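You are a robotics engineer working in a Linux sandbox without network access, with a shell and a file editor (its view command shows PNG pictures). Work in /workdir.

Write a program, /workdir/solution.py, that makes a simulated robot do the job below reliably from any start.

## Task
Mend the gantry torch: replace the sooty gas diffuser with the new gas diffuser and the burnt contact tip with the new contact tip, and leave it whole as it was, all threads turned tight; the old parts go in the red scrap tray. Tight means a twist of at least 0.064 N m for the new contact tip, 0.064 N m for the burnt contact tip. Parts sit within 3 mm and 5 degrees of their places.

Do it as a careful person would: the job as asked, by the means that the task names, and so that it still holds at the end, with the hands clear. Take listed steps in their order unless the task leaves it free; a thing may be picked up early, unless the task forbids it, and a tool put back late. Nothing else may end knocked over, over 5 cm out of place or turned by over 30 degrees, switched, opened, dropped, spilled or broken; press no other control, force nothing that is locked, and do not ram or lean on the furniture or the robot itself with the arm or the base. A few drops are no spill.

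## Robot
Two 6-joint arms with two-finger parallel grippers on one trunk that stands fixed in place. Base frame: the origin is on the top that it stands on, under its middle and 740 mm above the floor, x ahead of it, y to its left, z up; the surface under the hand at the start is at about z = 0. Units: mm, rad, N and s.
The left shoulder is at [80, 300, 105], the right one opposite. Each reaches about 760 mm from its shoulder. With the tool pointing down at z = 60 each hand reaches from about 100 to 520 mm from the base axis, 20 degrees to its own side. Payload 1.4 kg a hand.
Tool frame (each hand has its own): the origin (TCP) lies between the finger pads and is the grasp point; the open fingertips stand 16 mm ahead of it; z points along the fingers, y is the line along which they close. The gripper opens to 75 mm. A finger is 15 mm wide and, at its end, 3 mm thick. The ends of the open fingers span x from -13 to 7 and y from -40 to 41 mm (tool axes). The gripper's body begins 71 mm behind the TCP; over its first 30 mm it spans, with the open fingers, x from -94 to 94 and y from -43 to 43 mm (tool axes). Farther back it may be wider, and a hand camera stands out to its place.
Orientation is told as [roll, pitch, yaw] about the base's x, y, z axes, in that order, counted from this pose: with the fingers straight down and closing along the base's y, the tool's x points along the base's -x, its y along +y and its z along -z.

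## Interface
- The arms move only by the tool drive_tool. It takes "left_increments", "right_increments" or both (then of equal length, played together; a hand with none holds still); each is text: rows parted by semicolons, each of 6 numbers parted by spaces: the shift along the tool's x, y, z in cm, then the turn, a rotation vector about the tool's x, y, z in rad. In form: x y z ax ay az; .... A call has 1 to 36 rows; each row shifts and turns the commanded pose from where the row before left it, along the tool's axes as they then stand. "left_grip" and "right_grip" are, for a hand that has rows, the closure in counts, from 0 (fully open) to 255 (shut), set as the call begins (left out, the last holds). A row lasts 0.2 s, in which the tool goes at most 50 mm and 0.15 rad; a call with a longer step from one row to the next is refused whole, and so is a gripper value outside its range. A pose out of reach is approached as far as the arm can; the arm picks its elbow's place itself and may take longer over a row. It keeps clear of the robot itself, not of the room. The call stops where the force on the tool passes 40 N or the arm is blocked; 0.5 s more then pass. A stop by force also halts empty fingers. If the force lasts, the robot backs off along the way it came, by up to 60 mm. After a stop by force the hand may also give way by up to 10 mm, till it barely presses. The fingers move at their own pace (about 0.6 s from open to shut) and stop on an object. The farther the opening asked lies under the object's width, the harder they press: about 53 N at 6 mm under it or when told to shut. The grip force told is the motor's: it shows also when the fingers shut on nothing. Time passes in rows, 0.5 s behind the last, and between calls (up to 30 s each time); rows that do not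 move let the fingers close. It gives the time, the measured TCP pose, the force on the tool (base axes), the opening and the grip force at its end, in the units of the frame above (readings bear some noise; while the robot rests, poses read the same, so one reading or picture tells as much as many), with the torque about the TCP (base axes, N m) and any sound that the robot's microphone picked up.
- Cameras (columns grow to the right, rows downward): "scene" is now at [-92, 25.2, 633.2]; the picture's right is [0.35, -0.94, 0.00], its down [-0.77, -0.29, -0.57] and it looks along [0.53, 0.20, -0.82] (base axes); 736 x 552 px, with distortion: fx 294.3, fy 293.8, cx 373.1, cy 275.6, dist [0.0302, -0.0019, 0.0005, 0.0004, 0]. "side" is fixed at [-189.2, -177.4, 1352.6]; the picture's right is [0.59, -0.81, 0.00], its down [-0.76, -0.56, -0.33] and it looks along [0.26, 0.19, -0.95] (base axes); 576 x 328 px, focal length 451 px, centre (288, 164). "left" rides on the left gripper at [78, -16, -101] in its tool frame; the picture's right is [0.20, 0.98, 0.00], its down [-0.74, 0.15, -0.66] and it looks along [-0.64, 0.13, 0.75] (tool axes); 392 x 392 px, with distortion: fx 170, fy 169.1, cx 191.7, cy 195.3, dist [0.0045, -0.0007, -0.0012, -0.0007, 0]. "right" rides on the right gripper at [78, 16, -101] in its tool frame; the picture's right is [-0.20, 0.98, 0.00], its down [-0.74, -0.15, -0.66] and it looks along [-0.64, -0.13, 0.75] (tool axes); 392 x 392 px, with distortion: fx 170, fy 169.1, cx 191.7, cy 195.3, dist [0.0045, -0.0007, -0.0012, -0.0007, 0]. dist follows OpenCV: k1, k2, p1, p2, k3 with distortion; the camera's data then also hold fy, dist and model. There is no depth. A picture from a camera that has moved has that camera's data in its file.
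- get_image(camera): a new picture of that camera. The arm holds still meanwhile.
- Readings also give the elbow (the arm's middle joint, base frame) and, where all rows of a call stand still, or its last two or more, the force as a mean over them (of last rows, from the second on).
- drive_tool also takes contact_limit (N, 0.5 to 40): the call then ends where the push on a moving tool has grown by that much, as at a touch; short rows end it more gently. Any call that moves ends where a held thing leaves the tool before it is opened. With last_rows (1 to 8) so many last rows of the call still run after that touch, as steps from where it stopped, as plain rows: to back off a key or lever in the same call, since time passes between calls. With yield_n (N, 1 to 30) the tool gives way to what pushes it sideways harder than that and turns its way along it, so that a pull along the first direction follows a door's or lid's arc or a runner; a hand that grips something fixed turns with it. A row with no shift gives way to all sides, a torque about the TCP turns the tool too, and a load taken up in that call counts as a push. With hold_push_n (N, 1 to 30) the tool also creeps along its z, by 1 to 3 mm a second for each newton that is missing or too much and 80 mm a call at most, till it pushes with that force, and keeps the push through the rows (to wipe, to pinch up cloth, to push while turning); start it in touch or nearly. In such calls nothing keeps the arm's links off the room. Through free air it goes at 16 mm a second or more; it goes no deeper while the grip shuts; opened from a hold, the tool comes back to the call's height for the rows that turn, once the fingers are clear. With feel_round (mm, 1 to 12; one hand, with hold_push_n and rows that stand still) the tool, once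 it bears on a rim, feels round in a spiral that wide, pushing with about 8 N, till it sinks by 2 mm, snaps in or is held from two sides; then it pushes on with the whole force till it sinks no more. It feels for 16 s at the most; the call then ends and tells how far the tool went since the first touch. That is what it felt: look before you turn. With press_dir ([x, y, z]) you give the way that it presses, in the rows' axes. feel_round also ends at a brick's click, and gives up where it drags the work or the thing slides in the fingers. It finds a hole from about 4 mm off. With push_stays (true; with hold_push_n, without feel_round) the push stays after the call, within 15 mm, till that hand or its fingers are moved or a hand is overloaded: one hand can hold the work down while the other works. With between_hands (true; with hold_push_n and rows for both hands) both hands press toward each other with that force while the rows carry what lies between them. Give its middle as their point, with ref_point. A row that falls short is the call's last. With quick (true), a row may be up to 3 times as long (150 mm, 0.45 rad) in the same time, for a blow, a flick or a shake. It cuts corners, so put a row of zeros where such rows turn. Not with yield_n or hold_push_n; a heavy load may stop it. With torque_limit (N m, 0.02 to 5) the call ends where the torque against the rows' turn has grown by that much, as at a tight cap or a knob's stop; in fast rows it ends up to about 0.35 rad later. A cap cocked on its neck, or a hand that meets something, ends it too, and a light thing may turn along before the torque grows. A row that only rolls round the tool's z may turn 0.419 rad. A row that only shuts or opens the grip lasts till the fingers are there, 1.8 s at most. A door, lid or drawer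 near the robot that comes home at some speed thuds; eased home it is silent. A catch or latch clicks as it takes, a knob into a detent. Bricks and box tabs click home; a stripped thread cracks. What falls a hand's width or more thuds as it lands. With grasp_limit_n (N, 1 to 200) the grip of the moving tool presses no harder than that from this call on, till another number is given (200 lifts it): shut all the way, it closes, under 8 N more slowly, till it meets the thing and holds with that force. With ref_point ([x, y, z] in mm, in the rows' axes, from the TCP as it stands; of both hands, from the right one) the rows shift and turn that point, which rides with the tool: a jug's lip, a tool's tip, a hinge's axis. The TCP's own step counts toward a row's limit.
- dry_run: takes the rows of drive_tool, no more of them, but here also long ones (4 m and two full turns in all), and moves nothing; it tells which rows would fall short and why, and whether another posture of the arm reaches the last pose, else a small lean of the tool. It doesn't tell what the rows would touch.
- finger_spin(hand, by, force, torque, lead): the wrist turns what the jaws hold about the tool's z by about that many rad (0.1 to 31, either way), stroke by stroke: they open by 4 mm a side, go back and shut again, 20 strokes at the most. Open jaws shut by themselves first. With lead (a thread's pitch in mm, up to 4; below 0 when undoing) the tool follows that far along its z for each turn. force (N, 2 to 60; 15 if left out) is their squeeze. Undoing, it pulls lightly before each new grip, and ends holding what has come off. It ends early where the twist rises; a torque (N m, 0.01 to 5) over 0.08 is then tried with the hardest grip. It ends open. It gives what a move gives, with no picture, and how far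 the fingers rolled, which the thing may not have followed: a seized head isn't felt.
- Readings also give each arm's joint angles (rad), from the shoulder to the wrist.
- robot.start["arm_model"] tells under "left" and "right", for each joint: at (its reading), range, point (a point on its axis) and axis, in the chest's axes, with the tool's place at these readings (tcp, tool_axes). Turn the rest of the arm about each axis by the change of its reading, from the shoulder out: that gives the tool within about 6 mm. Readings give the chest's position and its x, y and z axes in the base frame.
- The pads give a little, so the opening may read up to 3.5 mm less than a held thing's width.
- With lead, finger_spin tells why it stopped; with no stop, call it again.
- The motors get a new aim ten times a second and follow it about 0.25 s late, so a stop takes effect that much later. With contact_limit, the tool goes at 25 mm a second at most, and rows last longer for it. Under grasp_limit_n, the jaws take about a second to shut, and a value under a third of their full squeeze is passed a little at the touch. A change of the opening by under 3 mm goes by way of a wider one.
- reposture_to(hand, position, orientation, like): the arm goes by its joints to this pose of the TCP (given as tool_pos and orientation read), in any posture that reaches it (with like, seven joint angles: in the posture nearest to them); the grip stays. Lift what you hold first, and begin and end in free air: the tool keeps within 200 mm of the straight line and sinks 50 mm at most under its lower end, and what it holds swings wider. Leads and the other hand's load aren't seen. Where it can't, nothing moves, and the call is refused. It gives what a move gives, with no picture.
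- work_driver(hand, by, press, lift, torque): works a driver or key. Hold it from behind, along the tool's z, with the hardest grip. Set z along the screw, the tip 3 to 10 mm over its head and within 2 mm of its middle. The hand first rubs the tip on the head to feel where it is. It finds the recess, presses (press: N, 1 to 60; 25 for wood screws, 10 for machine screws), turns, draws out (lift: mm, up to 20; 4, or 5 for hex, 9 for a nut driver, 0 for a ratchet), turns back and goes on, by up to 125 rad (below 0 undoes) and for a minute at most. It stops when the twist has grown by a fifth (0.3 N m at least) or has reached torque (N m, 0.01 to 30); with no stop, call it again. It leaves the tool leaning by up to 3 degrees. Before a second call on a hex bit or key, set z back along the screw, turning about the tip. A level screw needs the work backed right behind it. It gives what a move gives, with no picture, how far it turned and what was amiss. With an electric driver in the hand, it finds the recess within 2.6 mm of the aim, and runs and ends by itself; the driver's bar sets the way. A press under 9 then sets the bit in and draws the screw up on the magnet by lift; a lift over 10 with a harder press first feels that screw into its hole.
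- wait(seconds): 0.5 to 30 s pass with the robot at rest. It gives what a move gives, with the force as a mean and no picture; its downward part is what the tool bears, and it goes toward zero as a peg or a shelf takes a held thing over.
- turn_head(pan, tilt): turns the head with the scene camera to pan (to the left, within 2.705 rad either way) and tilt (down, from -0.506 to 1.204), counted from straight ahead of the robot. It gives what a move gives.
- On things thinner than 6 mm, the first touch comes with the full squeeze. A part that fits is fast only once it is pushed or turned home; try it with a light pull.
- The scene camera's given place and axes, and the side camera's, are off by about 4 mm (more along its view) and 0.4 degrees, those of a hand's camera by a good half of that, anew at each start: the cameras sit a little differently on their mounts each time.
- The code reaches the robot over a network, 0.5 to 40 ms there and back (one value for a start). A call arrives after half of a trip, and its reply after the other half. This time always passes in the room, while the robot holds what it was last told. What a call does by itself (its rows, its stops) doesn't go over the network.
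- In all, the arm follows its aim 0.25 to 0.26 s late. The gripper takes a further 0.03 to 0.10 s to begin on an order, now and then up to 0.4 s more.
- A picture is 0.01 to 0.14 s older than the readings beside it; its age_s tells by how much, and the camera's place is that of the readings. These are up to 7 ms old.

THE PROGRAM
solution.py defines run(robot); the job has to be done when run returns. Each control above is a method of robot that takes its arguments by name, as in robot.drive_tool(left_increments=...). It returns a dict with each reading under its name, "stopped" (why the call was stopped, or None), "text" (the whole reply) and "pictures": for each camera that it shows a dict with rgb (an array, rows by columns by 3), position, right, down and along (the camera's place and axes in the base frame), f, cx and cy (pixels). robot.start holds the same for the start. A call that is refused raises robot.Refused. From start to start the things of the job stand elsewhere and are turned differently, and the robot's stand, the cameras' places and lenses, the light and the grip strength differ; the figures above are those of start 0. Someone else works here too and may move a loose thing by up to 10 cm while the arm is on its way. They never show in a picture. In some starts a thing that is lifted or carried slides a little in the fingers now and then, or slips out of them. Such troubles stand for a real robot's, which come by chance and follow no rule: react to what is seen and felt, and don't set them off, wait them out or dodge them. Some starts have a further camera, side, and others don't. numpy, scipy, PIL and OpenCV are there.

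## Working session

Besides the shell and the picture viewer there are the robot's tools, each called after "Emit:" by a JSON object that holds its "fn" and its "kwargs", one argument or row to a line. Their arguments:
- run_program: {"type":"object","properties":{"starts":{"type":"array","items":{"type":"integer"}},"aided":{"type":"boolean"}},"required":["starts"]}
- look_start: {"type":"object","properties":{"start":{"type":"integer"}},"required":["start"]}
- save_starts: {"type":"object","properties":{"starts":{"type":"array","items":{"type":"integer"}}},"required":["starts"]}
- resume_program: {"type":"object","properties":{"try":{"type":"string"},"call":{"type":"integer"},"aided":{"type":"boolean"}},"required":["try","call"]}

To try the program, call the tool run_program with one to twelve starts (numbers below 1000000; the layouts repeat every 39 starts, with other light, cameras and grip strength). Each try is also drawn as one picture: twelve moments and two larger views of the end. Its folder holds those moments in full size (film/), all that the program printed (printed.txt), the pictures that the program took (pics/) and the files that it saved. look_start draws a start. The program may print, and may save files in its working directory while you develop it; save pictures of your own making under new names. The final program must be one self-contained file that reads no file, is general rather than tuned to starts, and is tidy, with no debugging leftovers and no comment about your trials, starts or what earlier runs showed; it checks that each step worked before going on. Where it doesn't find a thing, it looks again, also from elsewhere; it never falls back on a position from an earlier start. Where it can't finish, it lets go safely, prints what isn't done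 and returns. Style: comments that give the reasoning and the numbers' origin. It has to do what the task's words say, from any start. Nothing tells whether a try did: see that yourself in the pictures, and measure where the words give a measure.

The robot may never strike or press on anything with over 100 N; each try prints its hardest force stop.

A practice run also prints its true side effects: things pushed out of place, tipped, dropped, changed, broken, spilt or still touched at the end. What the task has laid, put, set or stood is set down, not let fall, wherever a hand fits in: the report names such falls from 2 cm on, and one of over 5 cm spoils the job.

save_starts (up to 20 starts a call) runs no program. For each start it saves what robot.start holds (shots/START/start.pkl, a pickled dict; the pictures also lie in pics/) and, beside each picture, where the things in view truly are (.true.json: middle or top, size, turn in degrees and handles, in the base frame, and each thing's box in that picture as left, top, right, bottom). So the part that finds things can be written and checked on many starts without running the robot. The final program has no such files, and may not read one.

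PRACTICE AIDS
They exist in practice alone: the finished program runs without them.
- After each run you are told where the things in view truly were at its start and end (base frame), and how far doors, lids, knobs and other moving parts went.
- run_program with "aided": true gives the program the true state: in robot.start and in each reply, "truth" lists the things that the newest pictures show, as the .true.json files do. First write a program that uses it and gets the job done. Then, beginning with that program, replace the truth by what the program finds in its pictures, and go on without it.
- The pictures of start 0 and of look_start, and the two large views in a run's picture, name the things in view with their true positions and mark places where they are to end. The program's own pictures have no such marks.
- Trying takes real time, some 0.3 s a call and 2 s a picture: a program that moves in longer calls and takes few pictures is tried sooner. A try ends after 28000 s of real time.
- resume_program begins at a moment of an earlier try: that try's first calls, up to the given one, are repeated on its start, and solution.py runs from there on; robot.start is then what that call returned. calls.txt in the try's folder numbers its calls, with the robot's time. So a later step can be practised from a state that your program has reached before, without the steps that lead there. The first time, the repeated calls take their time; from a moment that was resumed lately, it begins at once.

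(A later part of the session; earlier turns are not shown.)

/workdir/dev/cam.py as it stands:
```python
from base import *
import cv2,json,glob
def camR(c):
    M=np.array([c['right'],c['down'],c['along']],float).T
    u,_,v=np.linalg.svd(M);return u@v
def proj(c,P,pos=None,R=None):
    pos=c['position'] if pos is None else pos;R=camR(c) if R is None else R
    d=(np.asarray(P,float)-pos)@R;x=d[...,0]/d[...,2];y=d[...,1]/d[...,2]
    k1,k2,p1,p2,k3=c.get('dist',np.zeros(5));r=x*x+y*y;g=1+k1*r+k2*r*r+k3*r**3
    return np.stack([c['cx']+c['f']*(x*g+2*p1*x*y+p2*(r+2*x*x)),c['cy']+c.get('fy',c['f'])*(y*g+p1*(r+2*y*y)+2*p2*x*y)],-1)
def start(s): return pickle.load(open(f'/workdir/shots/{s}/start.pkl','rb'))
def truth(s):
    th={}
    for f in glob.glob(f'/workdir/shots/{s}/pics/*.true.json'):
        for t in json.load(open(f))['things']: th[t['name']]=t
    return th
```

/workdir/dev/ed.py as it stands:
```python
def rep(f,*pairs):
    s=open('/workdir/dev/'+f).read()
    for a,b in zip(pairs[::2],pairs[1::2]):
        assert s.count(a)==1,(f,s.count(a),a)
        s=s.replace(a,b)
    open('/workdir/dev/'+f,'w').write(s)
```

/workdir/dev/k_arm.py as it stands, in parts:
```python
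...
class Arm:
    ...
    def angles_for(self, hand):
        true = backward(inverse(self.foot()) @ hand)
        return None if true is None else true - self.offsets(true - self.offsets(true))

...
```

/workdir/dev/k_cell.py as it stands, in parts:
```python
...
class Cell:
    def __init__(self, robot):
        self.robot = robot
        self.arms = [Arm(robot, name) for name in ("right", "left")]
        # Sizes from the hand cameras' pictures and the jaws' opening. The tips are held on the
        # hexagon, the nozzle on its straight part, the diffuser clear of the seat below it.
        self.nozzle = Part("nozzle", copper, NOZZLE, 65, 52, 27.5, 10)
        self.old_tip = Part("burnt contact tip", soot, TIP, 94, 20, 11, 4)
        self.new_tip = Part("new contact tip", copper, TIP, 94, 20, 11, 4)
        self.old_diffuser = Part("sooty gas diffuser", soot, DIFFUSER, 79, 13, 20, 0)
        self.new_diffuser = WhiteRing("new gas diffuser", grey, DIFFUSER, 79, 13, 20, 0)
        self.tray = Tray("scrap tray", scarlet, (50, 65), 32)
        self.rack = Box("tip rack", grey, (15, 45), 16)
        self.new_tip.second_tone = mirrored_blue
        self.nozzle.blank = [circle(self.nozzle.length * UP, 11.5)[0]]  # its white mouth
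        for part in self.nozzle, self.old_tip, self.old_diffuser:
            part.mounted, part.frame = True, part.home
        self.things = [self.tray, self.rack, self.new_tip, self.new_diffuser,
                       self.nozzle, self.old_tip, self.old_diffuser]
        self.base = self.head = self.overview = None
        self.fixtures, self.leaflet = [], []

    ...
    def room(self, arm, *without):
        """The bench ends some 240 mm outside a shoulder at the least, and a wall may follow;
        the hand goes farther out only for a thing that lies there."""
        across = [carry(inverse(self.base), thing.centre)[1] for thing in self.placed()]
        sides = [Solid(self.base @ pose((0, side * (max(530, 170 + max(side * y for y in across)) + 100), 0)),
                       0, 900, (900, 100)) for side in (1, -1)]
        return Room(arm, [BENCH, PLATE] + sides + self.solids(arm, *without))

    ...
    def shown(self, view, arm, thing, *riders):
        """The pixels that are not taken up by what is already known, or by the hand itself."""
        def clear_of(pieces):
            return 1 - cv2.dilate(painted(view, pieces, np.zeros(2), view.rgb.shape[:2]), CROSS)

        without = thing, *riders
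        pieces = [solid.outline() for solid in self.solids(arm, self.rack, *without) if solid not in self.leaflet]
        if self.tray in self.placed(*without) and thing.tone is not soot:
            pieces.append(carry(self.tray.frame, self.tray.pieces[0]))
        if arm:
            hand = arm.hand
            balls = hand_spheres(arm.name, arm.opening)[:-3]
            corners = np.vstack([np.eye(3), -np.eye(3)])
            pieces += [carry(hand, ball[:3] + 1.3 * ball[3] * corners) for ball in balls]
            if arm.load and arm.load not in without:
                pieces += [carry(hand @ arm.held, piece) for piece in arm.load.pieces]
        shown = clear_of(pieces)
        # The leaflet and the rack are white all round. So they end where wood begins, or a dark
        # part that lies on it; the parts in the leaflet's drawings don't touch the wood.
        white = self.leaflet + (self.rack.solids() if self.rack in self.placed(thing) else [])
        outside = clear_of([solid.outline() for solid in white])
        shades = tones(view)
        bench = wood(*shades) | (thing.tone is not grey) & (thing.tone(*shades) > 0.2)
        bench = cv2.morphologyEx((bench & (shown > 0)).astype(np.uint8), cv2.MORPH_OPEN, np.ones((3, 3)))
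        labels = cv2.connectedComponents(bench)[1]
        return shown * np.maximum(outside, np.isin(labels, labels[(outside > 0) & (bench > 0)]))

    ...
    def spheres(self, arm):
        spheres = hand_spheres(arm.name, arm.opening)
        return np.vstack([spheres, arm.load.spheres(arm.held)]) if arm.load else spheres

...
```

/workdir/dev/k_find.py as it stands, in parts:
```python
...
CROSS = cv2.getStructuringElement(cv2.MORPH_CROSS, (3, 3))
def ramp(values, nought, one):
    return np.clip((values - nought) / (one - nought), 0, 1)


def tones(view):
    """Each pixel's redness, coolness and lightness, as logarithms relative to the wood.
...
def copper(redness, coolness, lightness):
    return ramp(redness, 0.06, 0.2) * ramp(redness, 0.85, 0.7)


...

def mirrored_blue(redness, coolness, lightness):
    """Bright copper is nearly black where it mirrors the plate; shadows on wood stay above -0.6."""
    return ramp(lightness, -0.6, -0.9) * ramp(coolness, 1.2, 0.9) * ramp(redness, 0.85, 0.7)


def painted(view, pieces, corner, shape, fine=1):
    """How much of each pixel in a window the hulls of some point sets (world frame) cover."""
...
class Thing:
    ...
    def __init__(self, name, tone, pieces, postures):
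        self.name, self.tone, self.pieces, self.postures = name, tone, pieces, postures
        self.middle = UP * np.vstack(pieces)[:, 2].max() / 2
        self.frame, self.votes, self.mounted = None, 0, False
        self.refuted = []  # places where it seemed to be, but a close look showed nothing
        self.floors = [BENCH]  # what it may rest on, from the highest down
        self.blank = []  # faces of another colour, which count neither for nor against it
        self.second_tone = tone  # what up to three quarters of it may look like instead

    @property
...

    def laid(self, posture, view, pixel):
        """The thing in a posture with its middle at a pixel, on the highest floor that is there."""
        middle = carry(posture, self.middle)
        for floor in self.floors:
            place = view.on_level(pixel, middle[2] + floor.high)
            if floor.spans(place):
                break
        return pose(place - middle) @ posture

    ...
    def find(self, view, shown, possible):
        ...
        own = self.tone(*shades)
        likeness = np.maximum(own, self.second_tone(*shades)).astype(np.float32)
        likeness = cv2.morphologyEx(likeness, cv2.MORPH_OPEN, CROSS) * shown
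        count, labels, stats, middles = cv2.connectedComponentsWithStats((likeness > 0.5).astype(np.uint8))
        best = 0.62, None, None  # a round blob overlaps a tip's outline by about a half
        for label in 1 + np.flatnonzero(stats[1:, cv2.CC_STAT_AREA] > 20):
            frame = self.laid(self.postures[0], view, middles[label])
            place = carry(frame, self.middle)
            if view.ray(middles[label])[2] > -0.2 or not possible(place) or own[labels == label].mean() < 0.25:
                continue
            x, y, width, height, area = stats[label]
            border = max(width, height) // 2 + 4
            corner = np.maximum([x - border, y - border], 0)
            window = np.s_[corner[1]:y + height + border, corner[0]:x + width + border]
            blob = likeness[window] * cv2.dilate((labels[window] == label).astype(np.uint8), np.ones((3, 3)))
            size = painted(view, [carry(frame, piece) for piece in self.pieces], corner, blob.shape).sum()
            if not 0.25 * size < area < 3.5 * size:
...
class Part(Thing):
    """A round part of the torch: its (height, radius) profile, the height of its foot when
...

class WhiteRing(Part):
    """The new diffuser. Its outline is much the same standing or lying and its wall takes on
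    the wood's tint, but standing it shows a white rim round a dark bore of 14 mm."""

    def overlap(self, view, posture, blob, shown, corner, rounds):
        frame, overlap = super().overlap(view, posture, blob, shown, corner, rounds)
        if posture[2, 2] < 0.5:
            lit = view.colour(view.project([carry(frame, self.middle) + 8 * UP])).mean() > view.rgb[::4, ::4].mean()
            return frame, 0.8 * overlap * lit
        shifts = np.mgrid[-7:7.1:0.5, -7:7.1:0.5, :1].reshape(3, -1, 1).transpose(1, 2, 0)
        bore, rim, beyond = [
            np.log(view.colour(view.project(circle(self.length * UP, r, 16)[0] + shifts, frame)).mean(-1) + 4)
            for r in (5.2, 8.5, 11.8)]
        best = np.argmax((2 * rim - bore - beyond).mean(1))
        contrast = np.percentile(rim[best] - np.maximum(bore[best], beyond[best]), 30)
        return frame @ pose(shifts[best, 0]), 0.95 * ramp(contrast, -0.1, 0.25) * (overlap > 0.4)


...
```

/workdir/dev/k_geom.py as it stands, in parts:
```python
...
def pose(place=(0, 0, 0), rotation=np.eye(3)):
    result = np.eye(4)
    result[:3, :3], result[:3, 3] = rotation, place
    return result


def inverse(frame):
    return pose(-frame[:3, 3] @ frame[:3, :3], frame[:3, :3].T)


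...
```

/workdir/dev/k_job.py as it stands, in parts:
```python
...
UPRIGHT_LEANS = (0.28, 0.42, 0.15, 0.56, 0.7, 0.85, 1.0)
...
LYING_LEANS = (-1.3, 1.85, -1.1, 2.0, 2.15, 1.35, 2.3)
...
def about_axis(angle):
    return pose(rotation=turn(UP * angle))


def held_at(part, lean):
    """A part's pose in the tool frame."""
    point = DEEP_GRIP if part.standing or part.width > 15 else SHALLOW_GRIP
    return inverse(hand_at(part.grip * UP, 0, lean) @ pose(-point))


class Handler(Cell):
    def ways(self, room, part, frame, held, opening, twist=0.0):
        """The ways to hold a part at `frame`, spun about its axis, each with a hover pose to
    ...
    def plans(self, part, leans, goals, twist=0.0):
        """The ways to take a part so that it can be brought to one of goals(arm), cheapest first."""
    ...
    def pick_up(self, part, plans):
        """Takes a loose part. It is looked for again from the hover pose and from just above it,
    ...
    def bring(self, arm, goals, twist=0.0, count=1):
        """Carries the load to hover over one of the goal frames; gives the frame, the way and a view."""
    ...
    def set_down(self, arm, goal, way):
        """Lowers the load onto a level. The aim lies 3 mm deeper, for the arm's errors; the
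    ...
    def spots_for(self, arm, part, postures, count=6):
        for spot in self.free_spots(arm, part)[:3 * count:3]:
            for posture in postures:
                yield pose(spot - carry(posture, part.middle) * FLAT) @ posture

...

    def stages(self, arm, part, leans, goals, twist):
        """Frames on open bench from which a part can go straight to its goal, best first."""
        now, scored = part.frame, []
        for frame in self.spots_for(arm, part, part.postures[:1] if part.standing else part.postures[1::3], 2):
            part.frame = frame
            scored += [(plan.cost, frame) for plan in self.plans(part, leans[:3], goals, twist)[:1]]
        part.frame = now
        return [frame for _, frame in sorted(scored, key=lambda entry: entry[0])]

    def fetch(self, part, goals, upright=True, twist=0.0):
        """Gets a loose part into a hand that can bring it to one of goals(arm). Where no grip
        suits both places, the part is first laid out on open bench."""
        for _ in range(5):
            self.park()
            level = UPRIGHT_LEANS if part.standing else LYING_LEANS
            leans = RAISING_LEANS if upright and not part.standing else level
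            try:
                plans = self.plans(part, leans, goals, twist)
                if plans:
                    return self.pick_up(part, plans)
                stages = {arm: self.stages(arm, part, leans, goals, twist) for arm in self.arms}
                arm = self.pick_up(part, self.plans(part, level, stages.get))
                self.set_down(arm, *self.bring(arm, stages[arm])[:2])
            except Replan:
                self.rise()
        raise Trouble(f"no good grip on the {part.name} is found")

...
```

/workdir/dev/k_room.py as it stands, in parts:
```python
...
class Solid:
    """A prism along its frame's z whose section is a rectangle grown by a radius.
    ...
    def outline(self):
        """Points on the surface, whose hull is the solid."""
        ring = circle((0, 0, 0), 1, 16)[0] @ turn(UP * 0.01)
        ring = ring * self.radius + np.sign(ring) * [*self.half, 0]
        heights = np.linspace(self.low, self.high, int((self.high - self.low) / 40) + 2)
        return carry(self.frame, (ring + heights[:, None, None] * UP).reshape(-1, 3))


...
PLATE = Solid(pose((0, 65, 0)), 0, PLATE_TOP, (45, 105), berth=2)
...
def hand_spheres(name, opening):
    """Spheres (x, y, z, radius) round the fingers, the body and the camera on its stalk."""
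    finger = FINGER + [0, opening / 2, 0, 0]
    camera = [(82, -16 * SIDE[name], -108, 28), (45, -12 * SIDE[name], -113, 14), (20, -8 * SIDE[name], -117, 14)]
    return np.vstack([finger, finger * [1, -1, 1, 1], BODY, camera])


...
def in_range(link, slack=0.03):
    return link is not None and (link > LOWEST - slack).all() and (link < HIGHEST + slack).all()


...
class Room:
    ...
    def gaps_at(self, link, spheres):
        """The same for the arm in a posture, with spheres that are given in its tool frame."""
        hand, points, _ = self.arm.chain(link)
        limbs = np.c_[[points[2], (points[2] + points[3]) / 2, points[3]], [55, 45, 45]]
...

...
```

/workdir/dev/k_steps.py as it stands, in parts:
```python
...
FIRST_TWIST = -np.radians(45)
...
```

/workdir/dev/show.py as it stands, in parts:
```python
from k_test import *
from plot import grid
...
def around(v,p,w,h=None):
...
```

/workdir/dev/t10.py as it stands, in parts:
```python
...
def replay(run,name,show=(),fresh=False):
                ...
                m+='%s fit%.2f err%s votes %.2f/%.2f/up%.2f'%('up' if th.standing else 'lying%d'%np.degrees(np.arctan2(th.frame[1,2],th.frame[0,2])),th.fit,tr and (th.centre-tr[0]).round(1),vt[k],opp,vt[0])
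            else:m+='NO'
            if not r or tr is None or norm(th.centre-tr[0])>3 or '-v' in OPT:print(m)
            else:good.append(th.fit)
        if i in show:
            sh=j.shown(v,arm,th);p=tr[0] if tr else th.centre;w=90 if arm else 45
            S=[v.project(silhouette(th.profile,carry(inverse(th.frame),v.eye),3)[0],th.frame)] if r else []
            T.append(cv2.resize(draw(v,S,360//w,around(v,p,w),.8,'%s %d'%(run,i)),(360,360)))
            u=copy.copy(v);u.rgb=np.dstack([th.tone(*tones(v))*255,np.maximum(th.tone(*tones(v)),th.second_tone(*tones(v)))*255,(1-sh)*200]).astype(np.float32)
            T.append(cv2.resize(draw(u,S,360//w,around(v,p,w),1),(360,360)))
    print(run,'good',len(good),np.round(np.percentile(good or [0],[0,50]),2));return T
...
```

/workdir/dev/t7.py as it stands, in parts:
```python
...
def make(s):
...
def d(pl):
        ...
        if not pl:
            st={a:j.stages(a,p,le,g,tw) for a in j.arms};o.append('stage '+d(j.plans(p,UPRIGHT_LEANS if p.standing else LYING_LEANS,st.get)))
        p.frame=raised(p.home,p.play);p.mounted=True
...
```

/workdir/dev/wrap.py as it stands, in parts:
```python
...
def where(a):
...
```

View /workdir/pics/s.png

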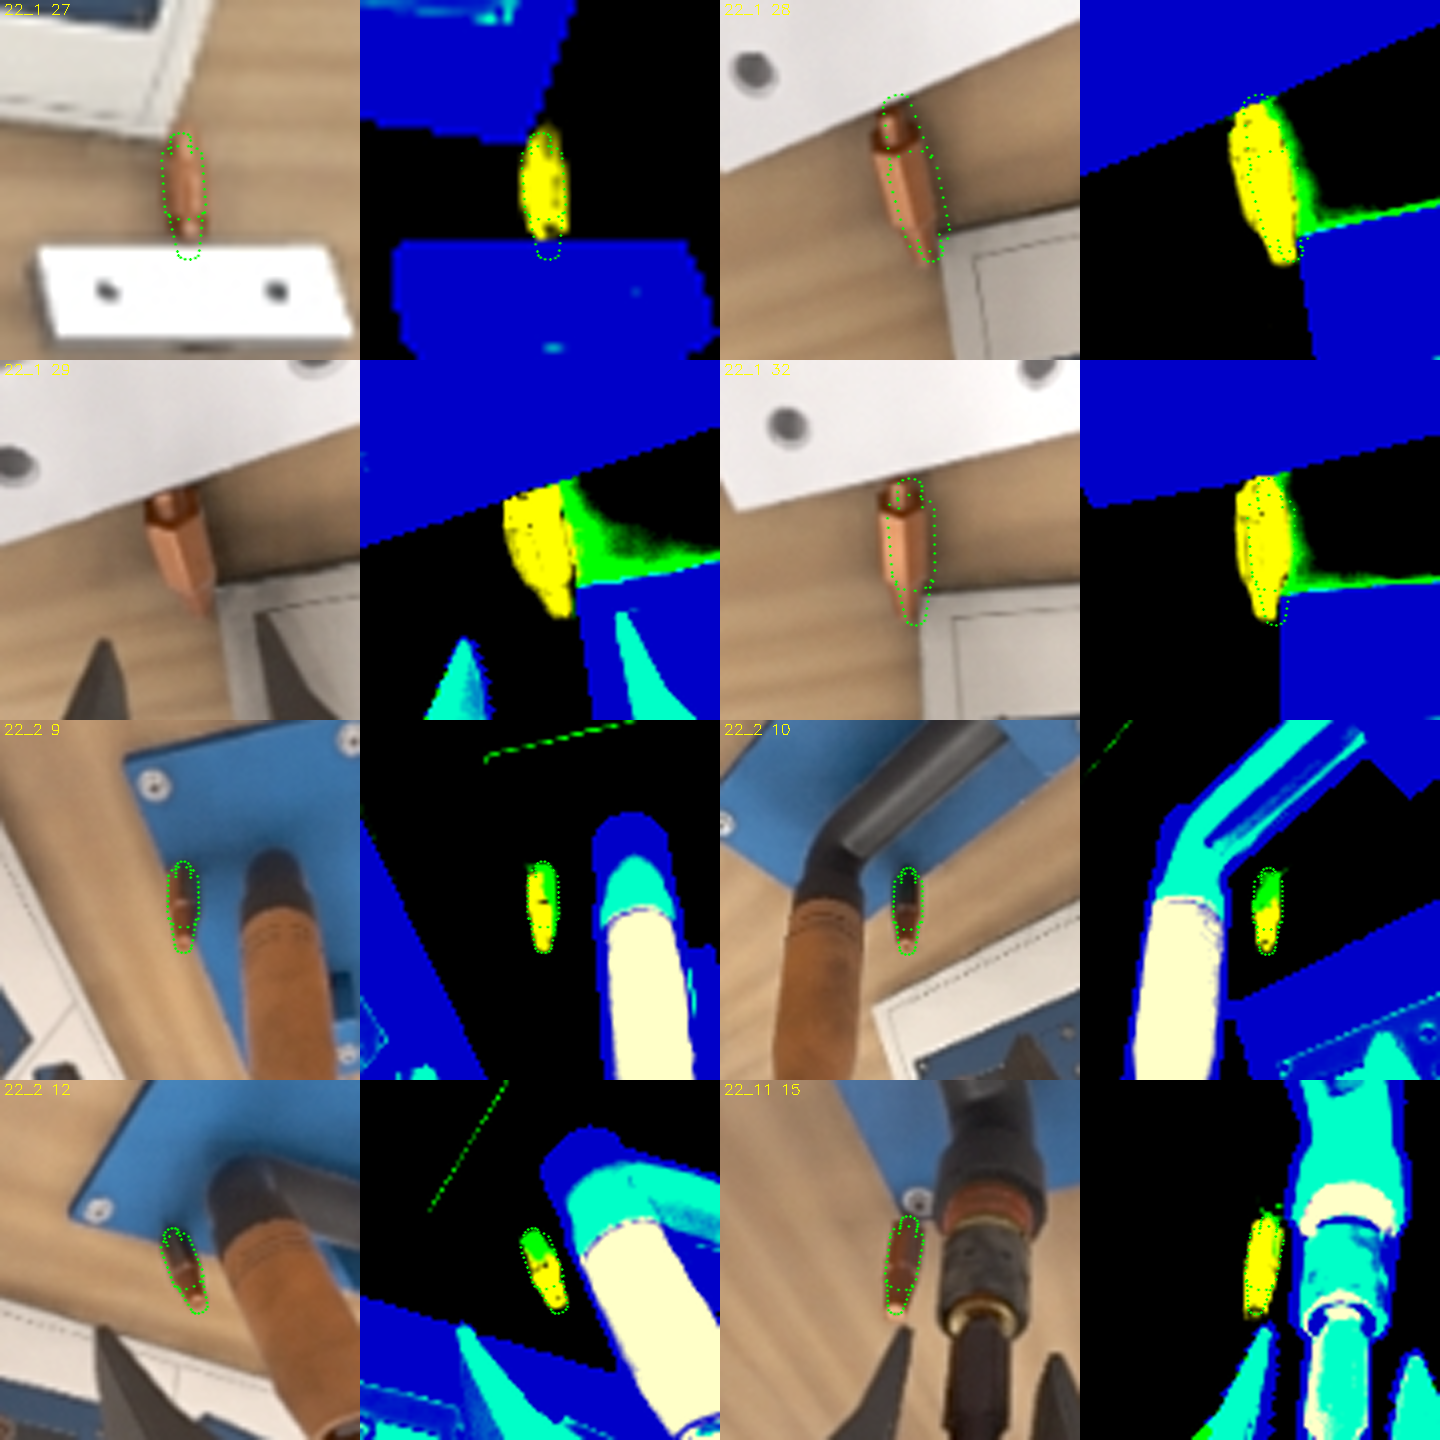

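```bash
cd /workdir/dev; cat > e.py <<'E'
from ed import rep
rep('k_find.py',
'''def mirrored_blue(redness, coolness, lightness):
    """Bright copper is nearly black where it mirrors the plate; shadows on wood stay above -0.6."""
    return ramp(lightness, -0.6, -0.9) * ramp(coolness, 1.2, 0.9) * ramp(redness, 0.85, 0.7)


''','',
'''        self.second_tone = tone  # what up to three quarters of it may look like instead
''','',
'''        shades = tones(view)
        own = self.tone(*shades)
        likeness = np.maximum(own, self.second_tone(*shades)).astype(np.float32)
        likeness = cv2.morphologyEx(likeness, cv2.MORPH_OPEN, CROSS) * shown
''','''        likeness = cv2.morphologyEx(self.likeness(view, shown).astype(np.float32), cv2.MORPH_OPEN, CROSS) * shown
''',
''' or own[labels == label].mean() < 0.25:''',':',
'''    def laid(self''','''    def likeness(self, view, shown):
        return self.tone(*tones(view))

    def laid(self''',
'''class WhiteRing(Part):''','''class BrightTip(Part):
    """The new tip. Where it mirrors the blue plate it is nearly black; so near the plate,
    black counts as well if it joins on to copper."""

    def likeness(self, view, shown):
        redness, coolness, lightness = tones(view)
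        own = self.tone(redness, coolness, lightness)
        near = painted(view, [Solid(PLATE.frame, 0, 36, PLATE.half, 6).outline()], np.zeros(2), own.shape)
        both = np.maximum(own, near * ramp(lightness, -0.6, -0.9) * ramp(coolness, 1.2, 0.9))
        count, labels = cv2.connectedComponents(cv2.morphologyEx(np.uint8(both * shown > 0.5), cv2.MORPH_OPEN, CROSS))
        coppery = np.bincount(labels.ravel(), own.ravel(), count) > 0.25 * np.bincount(labels.ravel(), None, count)
        return np.where(coppery[labels], both, own)


class WhiteRing(Part):''')
rep('k_cell.py','''        self.new_tip.second_tone = mirrored_blue
''','','self.new_tip = Part(','self.new_tip = BrightTip(')
rep('t10.py','np.maximum(th.tone(*tones(v)),th.second_tone(*tones(v)))','th.likeness(v,sh)')
E
python3 e.py; export OMP_NUM_THREADS=1; python3 t10.py "new contact" 22_1:27,28,29,32 22_2:9,10,5,2  2>&1 | cut -c1-120 | awk 'NR<100' & python3 t10.py "new contact" 22_4 22_8 22_5 21_0 22_11 > /tmp/b.txt; wait; cat /tmp/b.txt
```

```text
22_1 #0 head lying170 fit0.78 err[-3.3  0.7 -0.5] votes 0.76/0.75/up0.47
22_1 #7 head lying170 fit0.86 err[-3.7  0.8 -0.5] votes 1.14/1.12/up0.70
22_1 #10 head lying170 fit0.84 err[-4.5  1.1 -0.5] votes 1.32/1.28/up0.84
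22_1 #11 head lying170 fit0.84 err[-3.8  0.9 -0.5] votes 1.41/1.37/up0.89
22_1 #17 head lying170 fit0.85 err[-3.2  0.7 -0.5] votes 1.45/1.44/up0.93
22_1 #21 head lying170 fit0.83 err[-4.3  1.3 -0.5] votes 1.47/1.44/up0.96
22_1 #22 right lying170 fit0.71 err[-10.8   2.6  -0.5] votes 1.36/1.30/up0.99
22_1 #27 head lying170 fit0.82 err[-3.5  0.8 -0.5] votes 1.41/1.38/up0.97
22_1 #28 right lying-10 fit0.96 err[ 3.2 -0.4 -0.5] votes 1.56/1.52/up1.27
22_1 #29 right lying-10 fit0.92 err[ 3.4 -1.1 -0.5] votes 1.60/1.51/up1.28
22_1 #32 right lying-10 fit0.92 err[ 3.2 -0.3 -0.5] votes 1.63/1.54/up1.44
22_1 #43 right lying-10 fit0.94 err[ 2.7 -2.7 -0.5] votes 1.70/1.56/up1.34
22_1 #60 right lying-10 fit0.82 err[-4.2  1.2 -0.5] votes 1.30/1.25/up1.01
22_1 #69 right lying-10 fit0.94 err[ 2.9 -3.9 -0.5] votes 1.65/1.53/up1.33
22_1 #73 right lying-10 fit0.85 err[-2.9  1.1 -0.5] votes 1.31/1.29/up1.06
22_1 #82 right lying-10 fit0.93 err[ 2.2 -2.9 -0.5] votes 1.65/1.53/up1.31
22_1 good 16 [0.8  0.89]
22_2 #0 head NO
22_2 #2 right NO
22_2 #5 left lying90 fit0.86 err[  1.8 -20.1 -17.5] votes 0.98/0.94/up0.92
22_2 #6 left NO
22_2 #7 head NO
22_2 #10 left up fit0.78 err[ 2.9 -1.9 -0.5] votes 1.36/1.02/up1.36
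22_2 #11 left NO
22_2 #12 right up fit0.85 err[ 2.9  3.2 -0.5] votes 1.44/1.13/up1.44
22_2 #15 right NO
22_2 #25 left up fit0.84 err[ 3.2 -1.9 -0.5] votes 1.54/0.99/up1.54
22_2 #31 left up fit0.84 err[ 2.9 -2.  -0.5] votes 1.53/1.23/up1.53
22_2 #32 left up fit0.90 err[ 3.  -2.3 -0.5] votes 1.59/1.42/up1.59
22_2 #33 left up fit0.83 err[ 2.7 -1.9 -0.5] votes 1.55/1.39/up1.55
22_2 #39 left up fit0.81 err[ 2.5 -1.8 -0.5] votes 1.49/1.05/up1.49
22_2 #40 left NO
22_2 #41 right up fit0.87 err[ 2.7  2.9 -0.5] votes 1.54/1.13/up1.54
22_2 #52 right NO
22_2 #55 left NO
22_2 #56 right up fit0.84 err[ 3.2  3.2 -0.5] votes 1.49/1.16/up1.49
22_2 #69 right up fit0.71 err[ 3.7 -6.6 -0.5] votes 1.41/0.93/up1.41
22_2 #70 right NO
22_2 good 24 [0.67 0.85]
22_4 #33 right lying150 fit0.89 err[-1.9  2.6 -0.5] votes 1.19/1.08/up0.54
22_4 good 18 [0.62 0.8 ]
22_8 #24 right NO
22_8 #29 right lying-10 fit0.91 err[-2.1 -2.7 -0.5] votes 1.60/1.57/up1.03
22_8 #32 right lying0 fit0.93 err[-2.4 -2.7 -0.5] votes 1.64/1.57/up0.95
22_8 #33 right lying0 fit0.92 err[-2.  -2.5 -0.5] votes 1.67/1.59/up0.97
22_8 good 10 [0.79 0.87]
22_5 good 19 [0.88 1.01]
21_0 #22 right up fit1.01 err[-3.  -0.2 -0.5] votes 1.76/0.89/up1.76
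21_0 #23 right up fit1.00 err[-3.1 -1.1 -0.5] votes 1.81/0.85/up1.81
21_0 good 21 [0.75 0.91]
22_11 #15 left lying-120 fit0.94 err[-13.6 -23.4 -25.5] votes 1.62/1.61/up1.58
22_11 good 22 [0.67 0.87]
```

View /workdir/pics/s.png

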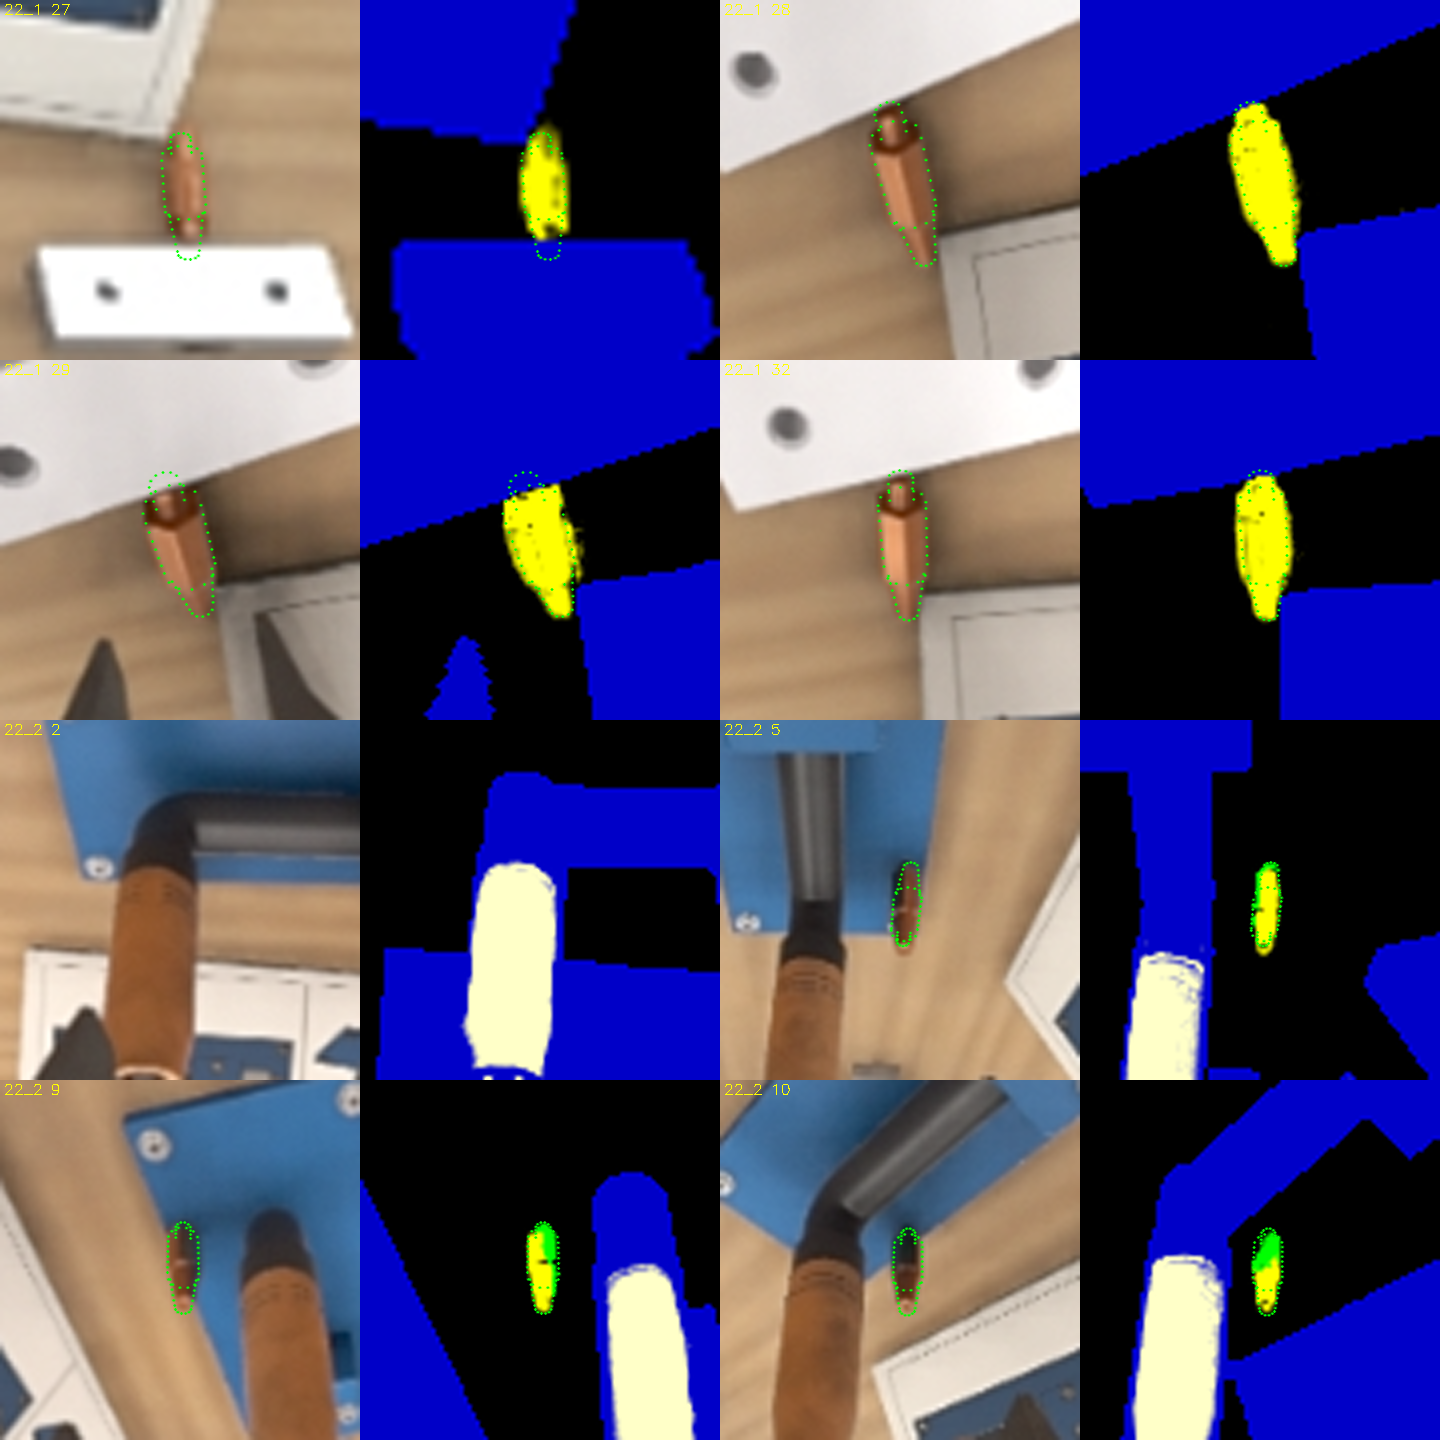

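```bash
cd /workdir/dev; export OMP_NUM_THREADS=1; cat > t11.py <<'E'
from t7 import *
j=make(1);p=j.new_tip
j.nozzle.frame=pose((-101,117,0));j.nozzle.mounted=False
for t in j.old_tip,j.old_diffuser:t.frame=None;t.mounted=False
j.new_diffuser.frame=j.new_diffuser.home;j.new_diffuser.mounted=True
arm=j.arms[0];room=j.room(arm,p)
names=['bench','plate','s','s']+['torch']*7+['robot']*7+['leaf','tray','tray','tray','tray','rack']+['x']*9
print(p.frame,len(room.berth))
for lean in LYING_LEANS:
    held=held_at(p,lean)
    for op in 29,20:
      for spin in HEADINGS:
        hand=p.frame@about_axis(spin)@inverse(held)
        if abs(hand[2,1])>.12 or hand[2,2]>0:continue
        link=arm.angles_for(hand);sp=np.vstack([hand_spheres('right',11),hand_spheres('right',op)])
        g=room.gaps_at(link,sp);g2=room.gaps_at(link,p.spheres(held))
        print(lean,op,link.round(2),in_range(link,0),names[g.argmin()],g.min().round(1),[(names[i],g[i].round(1)) for i in np.argsort(g)[1:3]],'load',names[g2.argmin()],g2.min().round(1),len(j.ways(room,p,p.frame,held,op)))
g=lambda a:[p.home]
st={a:j.stages(a,p,RAISING_LEANS,g,FIRST_TWIST) for a in j.arms}
for a in j.arms:print(a.name,[(f[:2,3].round(),round(np.degrees(np.arctan2(f[1,2],f[0,2])))) for f in st[a]])
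E
python3 t11.py
```

```text
[[   0.     0.2    1.    52.8]
 [  -0.     1.    -0.2 -227.1]
 [  -1.     0.     0.     5.5]
 [   0.     0.     0.     1. ]] 29
-1.3 29 [-0.1  0.1  2.2  1.2  0.   3.1] False leaf -15.0 [('bench', np.float64(1.7)), ('rack', np.float64(10.3))] load leaf -7.3 0
-1.3 20 [-0.1  0.1  2.2  1.2  0.   3.1] False leaf -15.0 [('bench', np.float64(1.7)), ('rack', np.float64(11.0))] load leaf -7.3 0
1.85 29 [-0.1 -0.1  2.4  0.6 -0.  -0.1] True leaf -14.7 [('bench', np.float64(1.7)), ('rack', np.float64(14.8))] load leaf -7.3 0
1.85 20 [-0.1 -0.1  2.4  0.6 -0.  -0.1] True leaf -14.7 [('bench', np.float64(1.7)), ('rack', np.float64(15.5))] load leaf -7.3 0
-1.1 29 [-0.1  0.3  2.   1.4  0.   3.1] False leaf -16.2 [('bench', np.float64(1.2)), ('rack', np.float64(13.5))] load leaf -16.2 0
-1.1 20 [-0.1  0.3  2.   1.4  0.   3.1] False leaf -16.2 [('bench', np.float64(1.2)), ('rack', np.float64(14.2))] load leaf -16.2 0
2.0 29 [-0.1 -0.3  2.5  0.5 -0.  -0.1] True bench 1.3 [('leaf', np.float64(4.3)), ('rack', np.float64(12.4))] load leaf -7.3 1
2.0 20 [-0.1 -0.3  2.5  0.5 -0.  -0.1] True bench 1.3 [('leaf', np.float64(4.3)), ('rack', np.float64(13.2))] load leaf -7.3 1
2.15 29 [-0.1 -0.4  2.6  0.3 -0.1 -0.1] True bench 0.9 [('leaf', np.float64(8.3)), ('rack', np.float64(9.3))] load leaf -7.3 1
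2.15 20 [-0.1 -0.4  2.6  0.3 -0.1 -0.1] True bench 0.9 [('leaf', np.float64(8.3)), ('rack', np.float64(9.9))] load leaf -7.3 1
1.35 29 [-0.1  0.4  1.9  1.1  0.  -0.1] True leaf -61.0 [('bench', np.float64(1.4)), ('rack', np.float64(18.6))] load leaf -42.3 0
1.35 20 [-0.1  0.4  1.9  1.1  0.  -0.1] True leaf -61.0 [('bench', np.float64(1.4)), ('rack', np.float64(19.4))] load leaf -42.3 0
2.3 29 [-0.  -0.6  2.8  0.2 -0.1 -0.1] True bench 0.6 [('rack', np.float64(5.7)), ('leaf', np.float64(8.9))] load leaf -7.3 1
2.3 20 [-0.  -0.6  2.8  0.2 -0.1 -0.1] True bench 0.6 [('rack', np.float64(6.2)), ('leaf', np.float64(8.9))] load leaf -7.3 1
right [(array([  64., -121.]), 150), (array([ 45., -88.]), -90), (array([  68., -110.]), 180)]
left [(array([-124.,  -24.]), -30), (array([-108.,  -35.]), 180), (array([-149.,  -24.]), -30), (array([-82., -35.]), 180), (array([-116.,  -16.]), -60), (array([-116.,  -54.]), 60), (array([-111.,  -24.]), -150), (array([-141.,  -54.]), 60), (array([-105.,  -58.]), 90), (array([-141.,  -16.]), -60), (array([-86., -24.]), -150), (array([-130.,  -58.]), 90), (array([-149.,  -46.]), 30), (array([-152.,  -35.]), 0)]
```

```bash
cd /workdir/dev; export OMP_NUM_THREADS=1; cat > e.py <<'E'
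from ed import rep
rep('k_job.py',
'''    def stages(self, arm, part, leans, goals, twist):
        """Frames on open bench from which a part can go straight to its goal, best first."""
        now, scored = part.frame, []
        for frame in self.spots_for(arm, part, part.postures[:1] if part.standing else part.postures[1::3], 2):
            part.frame = frame
''','''    def stages(self, part, leans, goals, twist):
        """Frames on open bench from which a part can go straight to its goal, best first."""
        now, scored = part.frame, []
        postures = part.postures[:1] if part.standing else part.postures[1::3]
        for frame in [frame for arm in self.arms for frame in self.spots_for(arm, part, postures, 2)]:
            part.frame = frame
''',
'''                stages = {arm: self.stages(arm, part, leans, goals, twist) for arm in self.arms}
                arm = self.pick_up(part, self.plans(part, level, stages.get))
                self.set_down(arm, *self.bring(arm, stages[arm])[:2])
''','''                stages = self.stages(part, leans, goals, twist)
                arm = self.pick_up(part, self.plans(part, level, lambda arm: stages))
                self.set_down(arm, *self.bring(arm, stages, count=8)[:2])
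''')
rep('t7.py',"st={a:j.stages(a,p,le,g,tw) for a in j.arms};o.append('stage '+d(j.plans(p,UPRIGHT_LEANS if p.standing else LYING_LEANS,st.get)))","st=j.stages(p,le,g,tw);o.append('stage%d '%len(st)+d(j.plans(p,UPRIGHT_LEANS if p.standing else LYING_LEANS,lambda a:st)))")
E
python3 e.py; python3 t7.py 1 4 & python3 t7.py 8 2 5; wait; grep -n "out of reach" -r ../runs/023_start5/printed.txt ../runs/023_start5/log.txt | head; cat ../runs/023_start5/printed.txt | head -30 | cut -c1-400
```

```text
8 r59/0.42/6 [-130   15] l-119/0.42/11x9 l-59/0.28/13 |r0/0.28/12 |r0/1.35/16 l0/0.42/5x9 |l-59/0.42/6 l-59/0.42/12 14s
2 r59/0.42/6 [-130   65] l-119/0.42/11x9 l-59/0.28/12 |l-105/0.28/12 |r14/0.28/27 r105/0.28/1x9 |r59/0.42/6 r45/0.42/12 17s
1 r75/0.28/4 [-105  115] r-14/0.28/7x9 l-59/0.28/12 |r-29/0.28/30 |NONE stage17 r0/2.15/27 r105/0.28/1x9 |r75/0.28/4 r45/0.42/12 33s
5 r29/0.42/7 [ 95 -10] r0/0.28/7x9 r29/0.28/12 |r75/0.28/12 |r0/0.28/32 r119/0.42/7x9 |r29/0.42/7 r29/0.42/14 20s
4 r59/0.28/4 [-130  165] r-29/0.28/7x9 r29/0.28/12 |r-75/0.28/12 |NONE stage19 r-180/-1.30/2 r90/0.28/1x9 |r59/0.28/4 r29/0.42/12 29s
../runs/023_start5/printed.txt:1:['time: 702.9', 'right_tool_pos: [141.9, -210.3, 28.2]', 'right_orientation: [-0.005, -0.293, -0.768]', 'right_ft_force: [0.8, 0.7, 1.1]', 'right_ft_torque: [-0.01, -0.06, 0.06]', 'right_grip_width: 28.7', 'right_grip_force: 0.1', 'right_joint angles: [0.88, -0.567, 0.0, 2.592, 1.145, 1.862, 1.653]', 'right_elbow: [-17.3, -392.9, 327.4]', "right hand out of reach, approached as far as the arm can: row 2 (row 2: the arm would meet the robot's body; short by 5.0 mm and 0.017 rad)", "right joints allow a turn about the tool's z of: [0.0, -1.396]", 'head pan, tilt: [0.002, 1.0]']
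['time: 702.9', 'right_tool_pos: [141.9, -210.3, 28.2]', 'right_orientation: [-0.005, -0.293, -0.768]', 'right_ft_force: [0.8, 0.7, 1.1]', 'right_ft_torque: [-0.01, -0.06, 0.06]', 'right_grip_width: 28.7', 'right_grip_force: 0.1', 'right_joint angles: [0.88, -0.567, 0.0, 2.592, 1.145, 1.862, 1.653]', 'right_elbow: [-17.3, -392.9, 327.4]', "right hand out of reach, approached as far as the arm can:
(0, 0, 0) every row is in reach
(0, 0, 10) every row is in reach
(0, 0, 40) every row is in reach
(0, 0, -10) right hand would fall short: row 1 (row 1: the arm would meet the robot's body; short by 10.0 mm and 0.0 rad; no clear posture reaches the last pose from here; it does with the tool turned by [-0.175, 0.175, -0.07] rad about the base axes)
(10, 0, 0) every row is in reach
(-10, 0, 0) right hand would fall short: row 1 (row 1: the arm would meet the robot's body; short by 10.0 mm and 0.0 rad; no clear posture reaches the last pose from here; it does with the tool turned by [0.0, 0.262, -0.052] rad about the base axes)
(0, 10, 0) every row is in reach
(0, -10, 0) right hand would fall short: row 1 (row 1: the arm would meet the robot's body; short by 8.0 mm and 0.0 rad; no clear posture reaches the last pose from here; it does with the tool turned by [-0.175, 0.175, -0.07] rad about the base axes)
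[] [137.5, -216.0, 28.8] [0.878, -0.569, 0.0, 2.592, 1.175, 1.862, 1.651]
[] [140.1, -213.4, 47.6] [0.876, -0.574, 0.0, 2.519, 1.25, 1.864, 1.653]
[] [141.3, -211.4, 78.5] [0.878, -0.583, 0.0, 2.398, 1.368, 1.864, 1.655]grep: ../runs/023_start5/log.txt: No such file or directory
```

```bash
cd /workdir/dev; for r in "22 4" "22 8" "22 11" "21 0"; do ./lg $r fit_nozzle 60 | tail -12; echo; done; tail -12 ../runs/022_start4/calls.txt | cut -c1-200
```

```text
 507 1281 bring r [ -0.4 -5. 218.9] h59 l0.27 o27.2 goal [ 0. 0. 65.]
 509 1283 sight_torch #46 True r [ -4.2 -3.9 200.1] h60 l0.26 o27.2 sd0.2 load err [ 0.5 0.1 -0.2]
 524 1307 foot_height [-0.6 -0.4 88.9] F[-0.4 0.1 -1.3]
 524 1307 foot_height [-0.6 -0.4 88.9] F[-0.4 0.1 -1.3]
 525 1309 foot_height [-0.1 0.2 75.2] F[ 0.2 -1.5 1.7]
 525 1309 let_go r [ -2.3 -3.3 134.4] h59 l0.29 o27.4 foot [-0.1 0.2 75.2] F[ 0.2 -1.5 1.7]
 532 1328 approach nozzle cost9 op45 arc0 r [ 0. 0.8 232.8] h29 l0.29 o45.5
 533 1328 sight_torch #47 True r [ 0. 0.9 232.7] h29 l0.29 o45.5 sd0.2
 541 1343 shut_on r [ -3.3 -1.8 133.7] h31 l0.28 o27.2 F[0.8 0. 0.8]
 544 1349 let_go r [ -1.3 -1.6 124.4] h30 l0.30 o27.1 foot F[-0.4 0.9 8. ]
 548 1354 sight_torch #48 True r [ -0.2 -1. 180.5] h30 l0.30 o40.2 sd0.2
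 548 1354 fit_nozzle [ 1.2 0.4 0.2 0.6 -0.9 -0. ] 135

 457 1124 foot_height [-1.7 2.5 98.7] F[ 0.6 -0.9 2.5]
 467 1140 foot_height [-0.2 1.1 88.8] F[ 0.1 0.3 -2.9]
 467 1140 foot_height [-0.2 1.1 88.8] F[ 0.1 0.3 -2.9]
 468 1142 foot_height [ 0.3 0.8 75.7] F[-2.4 0.7 -0.2]
 468 1142 let_go l [ -1.8 3.9 134.1] h-59 l0.43 o27.8 foot [ 0.3 0.8 75.7] F[-2.4 0.7 -0.2]
 475 1163 approach nozzle cost11 op45 arc0 l [ -4.2 1.5 232.5] h-45 l0.44 o45.5
 476 1163 sight_torch #46 True l [ -4.1 1.6 232.1] h-45 l0.44 o45.5 sd0.3
 483 1176 shut_on l [ -2.7 2.7 134.3] h-44 l0.42 o27.1 F[-0.4 0.5 -0.4]
 488 1188 !! drive_tool ['heard: snap'] None
 488 1188 let_go l [ -1.8 1.7 123.6] h-44 l0.46 o27.1 foot F[-0.9 1.3 7.5]
 492 1193 sight_torch #47 True l [ -1.2 1.7 180. ] h-45 l0.47 o40.8 sd0.2
 492 1193 fit_nozzle [ 1.1 -0.7 -0.9 -0.5 -0.8 -0. ] 125

 419 1096 sight_torch #42 True l [ -3.7 2.5 202. ] h-45 l0.26 o27.1 sd0.2 load err [ 1.6 -1.4 -0.7]
 432 1117 foot_height [ 0.5 -0.2 89.5] F[ 0.5 -2. -0.3]
 432 1117 foot_height [ 0.5 -0.2 89.5] F[ 0.5 -2. -0.3]
 433 1119 foot_height [-0.2 -0.8 73.4] F[-0.4 1. -1.2]
 433 1119 let_go l [ -4. 2.8 135.9] h-45 l0.28 o27.1 foot [-0.2 -0.8 73.4] F[-0.4 1. -1.2]
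 440 1140 approach nozzle cost11 op45 arc0 l [ -2. -2.1 233.1] h-60 l0.44 o45.8
 441 1140 sight_torch #43 True l [ -1.3 -1.5 232.8] h-59 l0.44 o45.8 sd0.3
 448 1154 shut_on l [ -2.1 2.8 134.2] h-59 l0.42 o27.3 F[1. 2.3 0.2]
 454 1168 !! drive_tool ['heard: snap'] None
 454 1168 let_go l [ -2.1 -0.1 123.6] h-60 l0.48 o27.3 foot F[-3.7 4.3 13.9]
 458 1174 sight_torch #44 True l [ -0.2 -1.2 179. ] h-60 l0.49 o40.3 sd0.3
 458 1174 fit_nozzle [ 0.1 -0.8 0.8 0. -0.7 0. ] 122

 513 1198 measure_load [-0.2 -0. 0.2 -0. -0.1 0. ] 93 -> err [-0.4 0.1 -0.2]
 515 1200 sight_torch #48 True l [ -3.3 1.9 199.1] h-44 l0.23 o27.4 sd0.2 load err [-0.5 -0.3 0.3]
 525 1216 foot_height [-0.1 0.3 88.6] F[-1.4 0. -3.2]
 526 1218 foot_height [ 0.1 0.3 74.3] F[-1.2 1.7 -2.5]
 526 1218 let_go l [ -1.4 2.2 133.1] h-44 l0.25 o27.6 foot [ 0.1 0.3 74.3] F[-1.2 1.7 -2.5]
 533 1239 approach nozzle cost8 op45 arc0 l [ -5.1 0.5 232.4] h-45 l0.29 o45.4
 534 1239 sight_torch #49 True l [ -4.9 0.7 232.3] h-45 l0.29 o45.4 sd0.2
 540 1251 shut_on l [ -2.3 1.8 135.6] h-45 l0.28 o27.4 F[ 1. -0.6 0. ]
 544 1260 !! drive_tool ['heard: snap'] None
 544 1260 let_go l [ -0.6 1.3 125.4] h-45 l0.32 o27.4 foot F[-0.3 -0.2 8.8]
 548 1266 sight_torch #50 True l [ 0.1 -0.5 181.9] h-45 l0.33 o40.4 sd0.2
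 548 1266 fit_nozzle [ 0.5 -0.6 -2.9 0.3 -0.1 -0. ] 123

538 1337.7 s drive_tool
539 1339.2 s drive_tool
540 1340.8 s drive_tool
541 1343.3 s drive_tool
542 1345.2 s drive_tool
543 1347.2 s drive_tool
544 1349.3 s drive_tool
545 1350.8 s drive_tool
546 1352.1 s drive_tool
547 1354.5 s drive_tool
548 1354.5 s get_image
549 1360.3 s drive_tool
```

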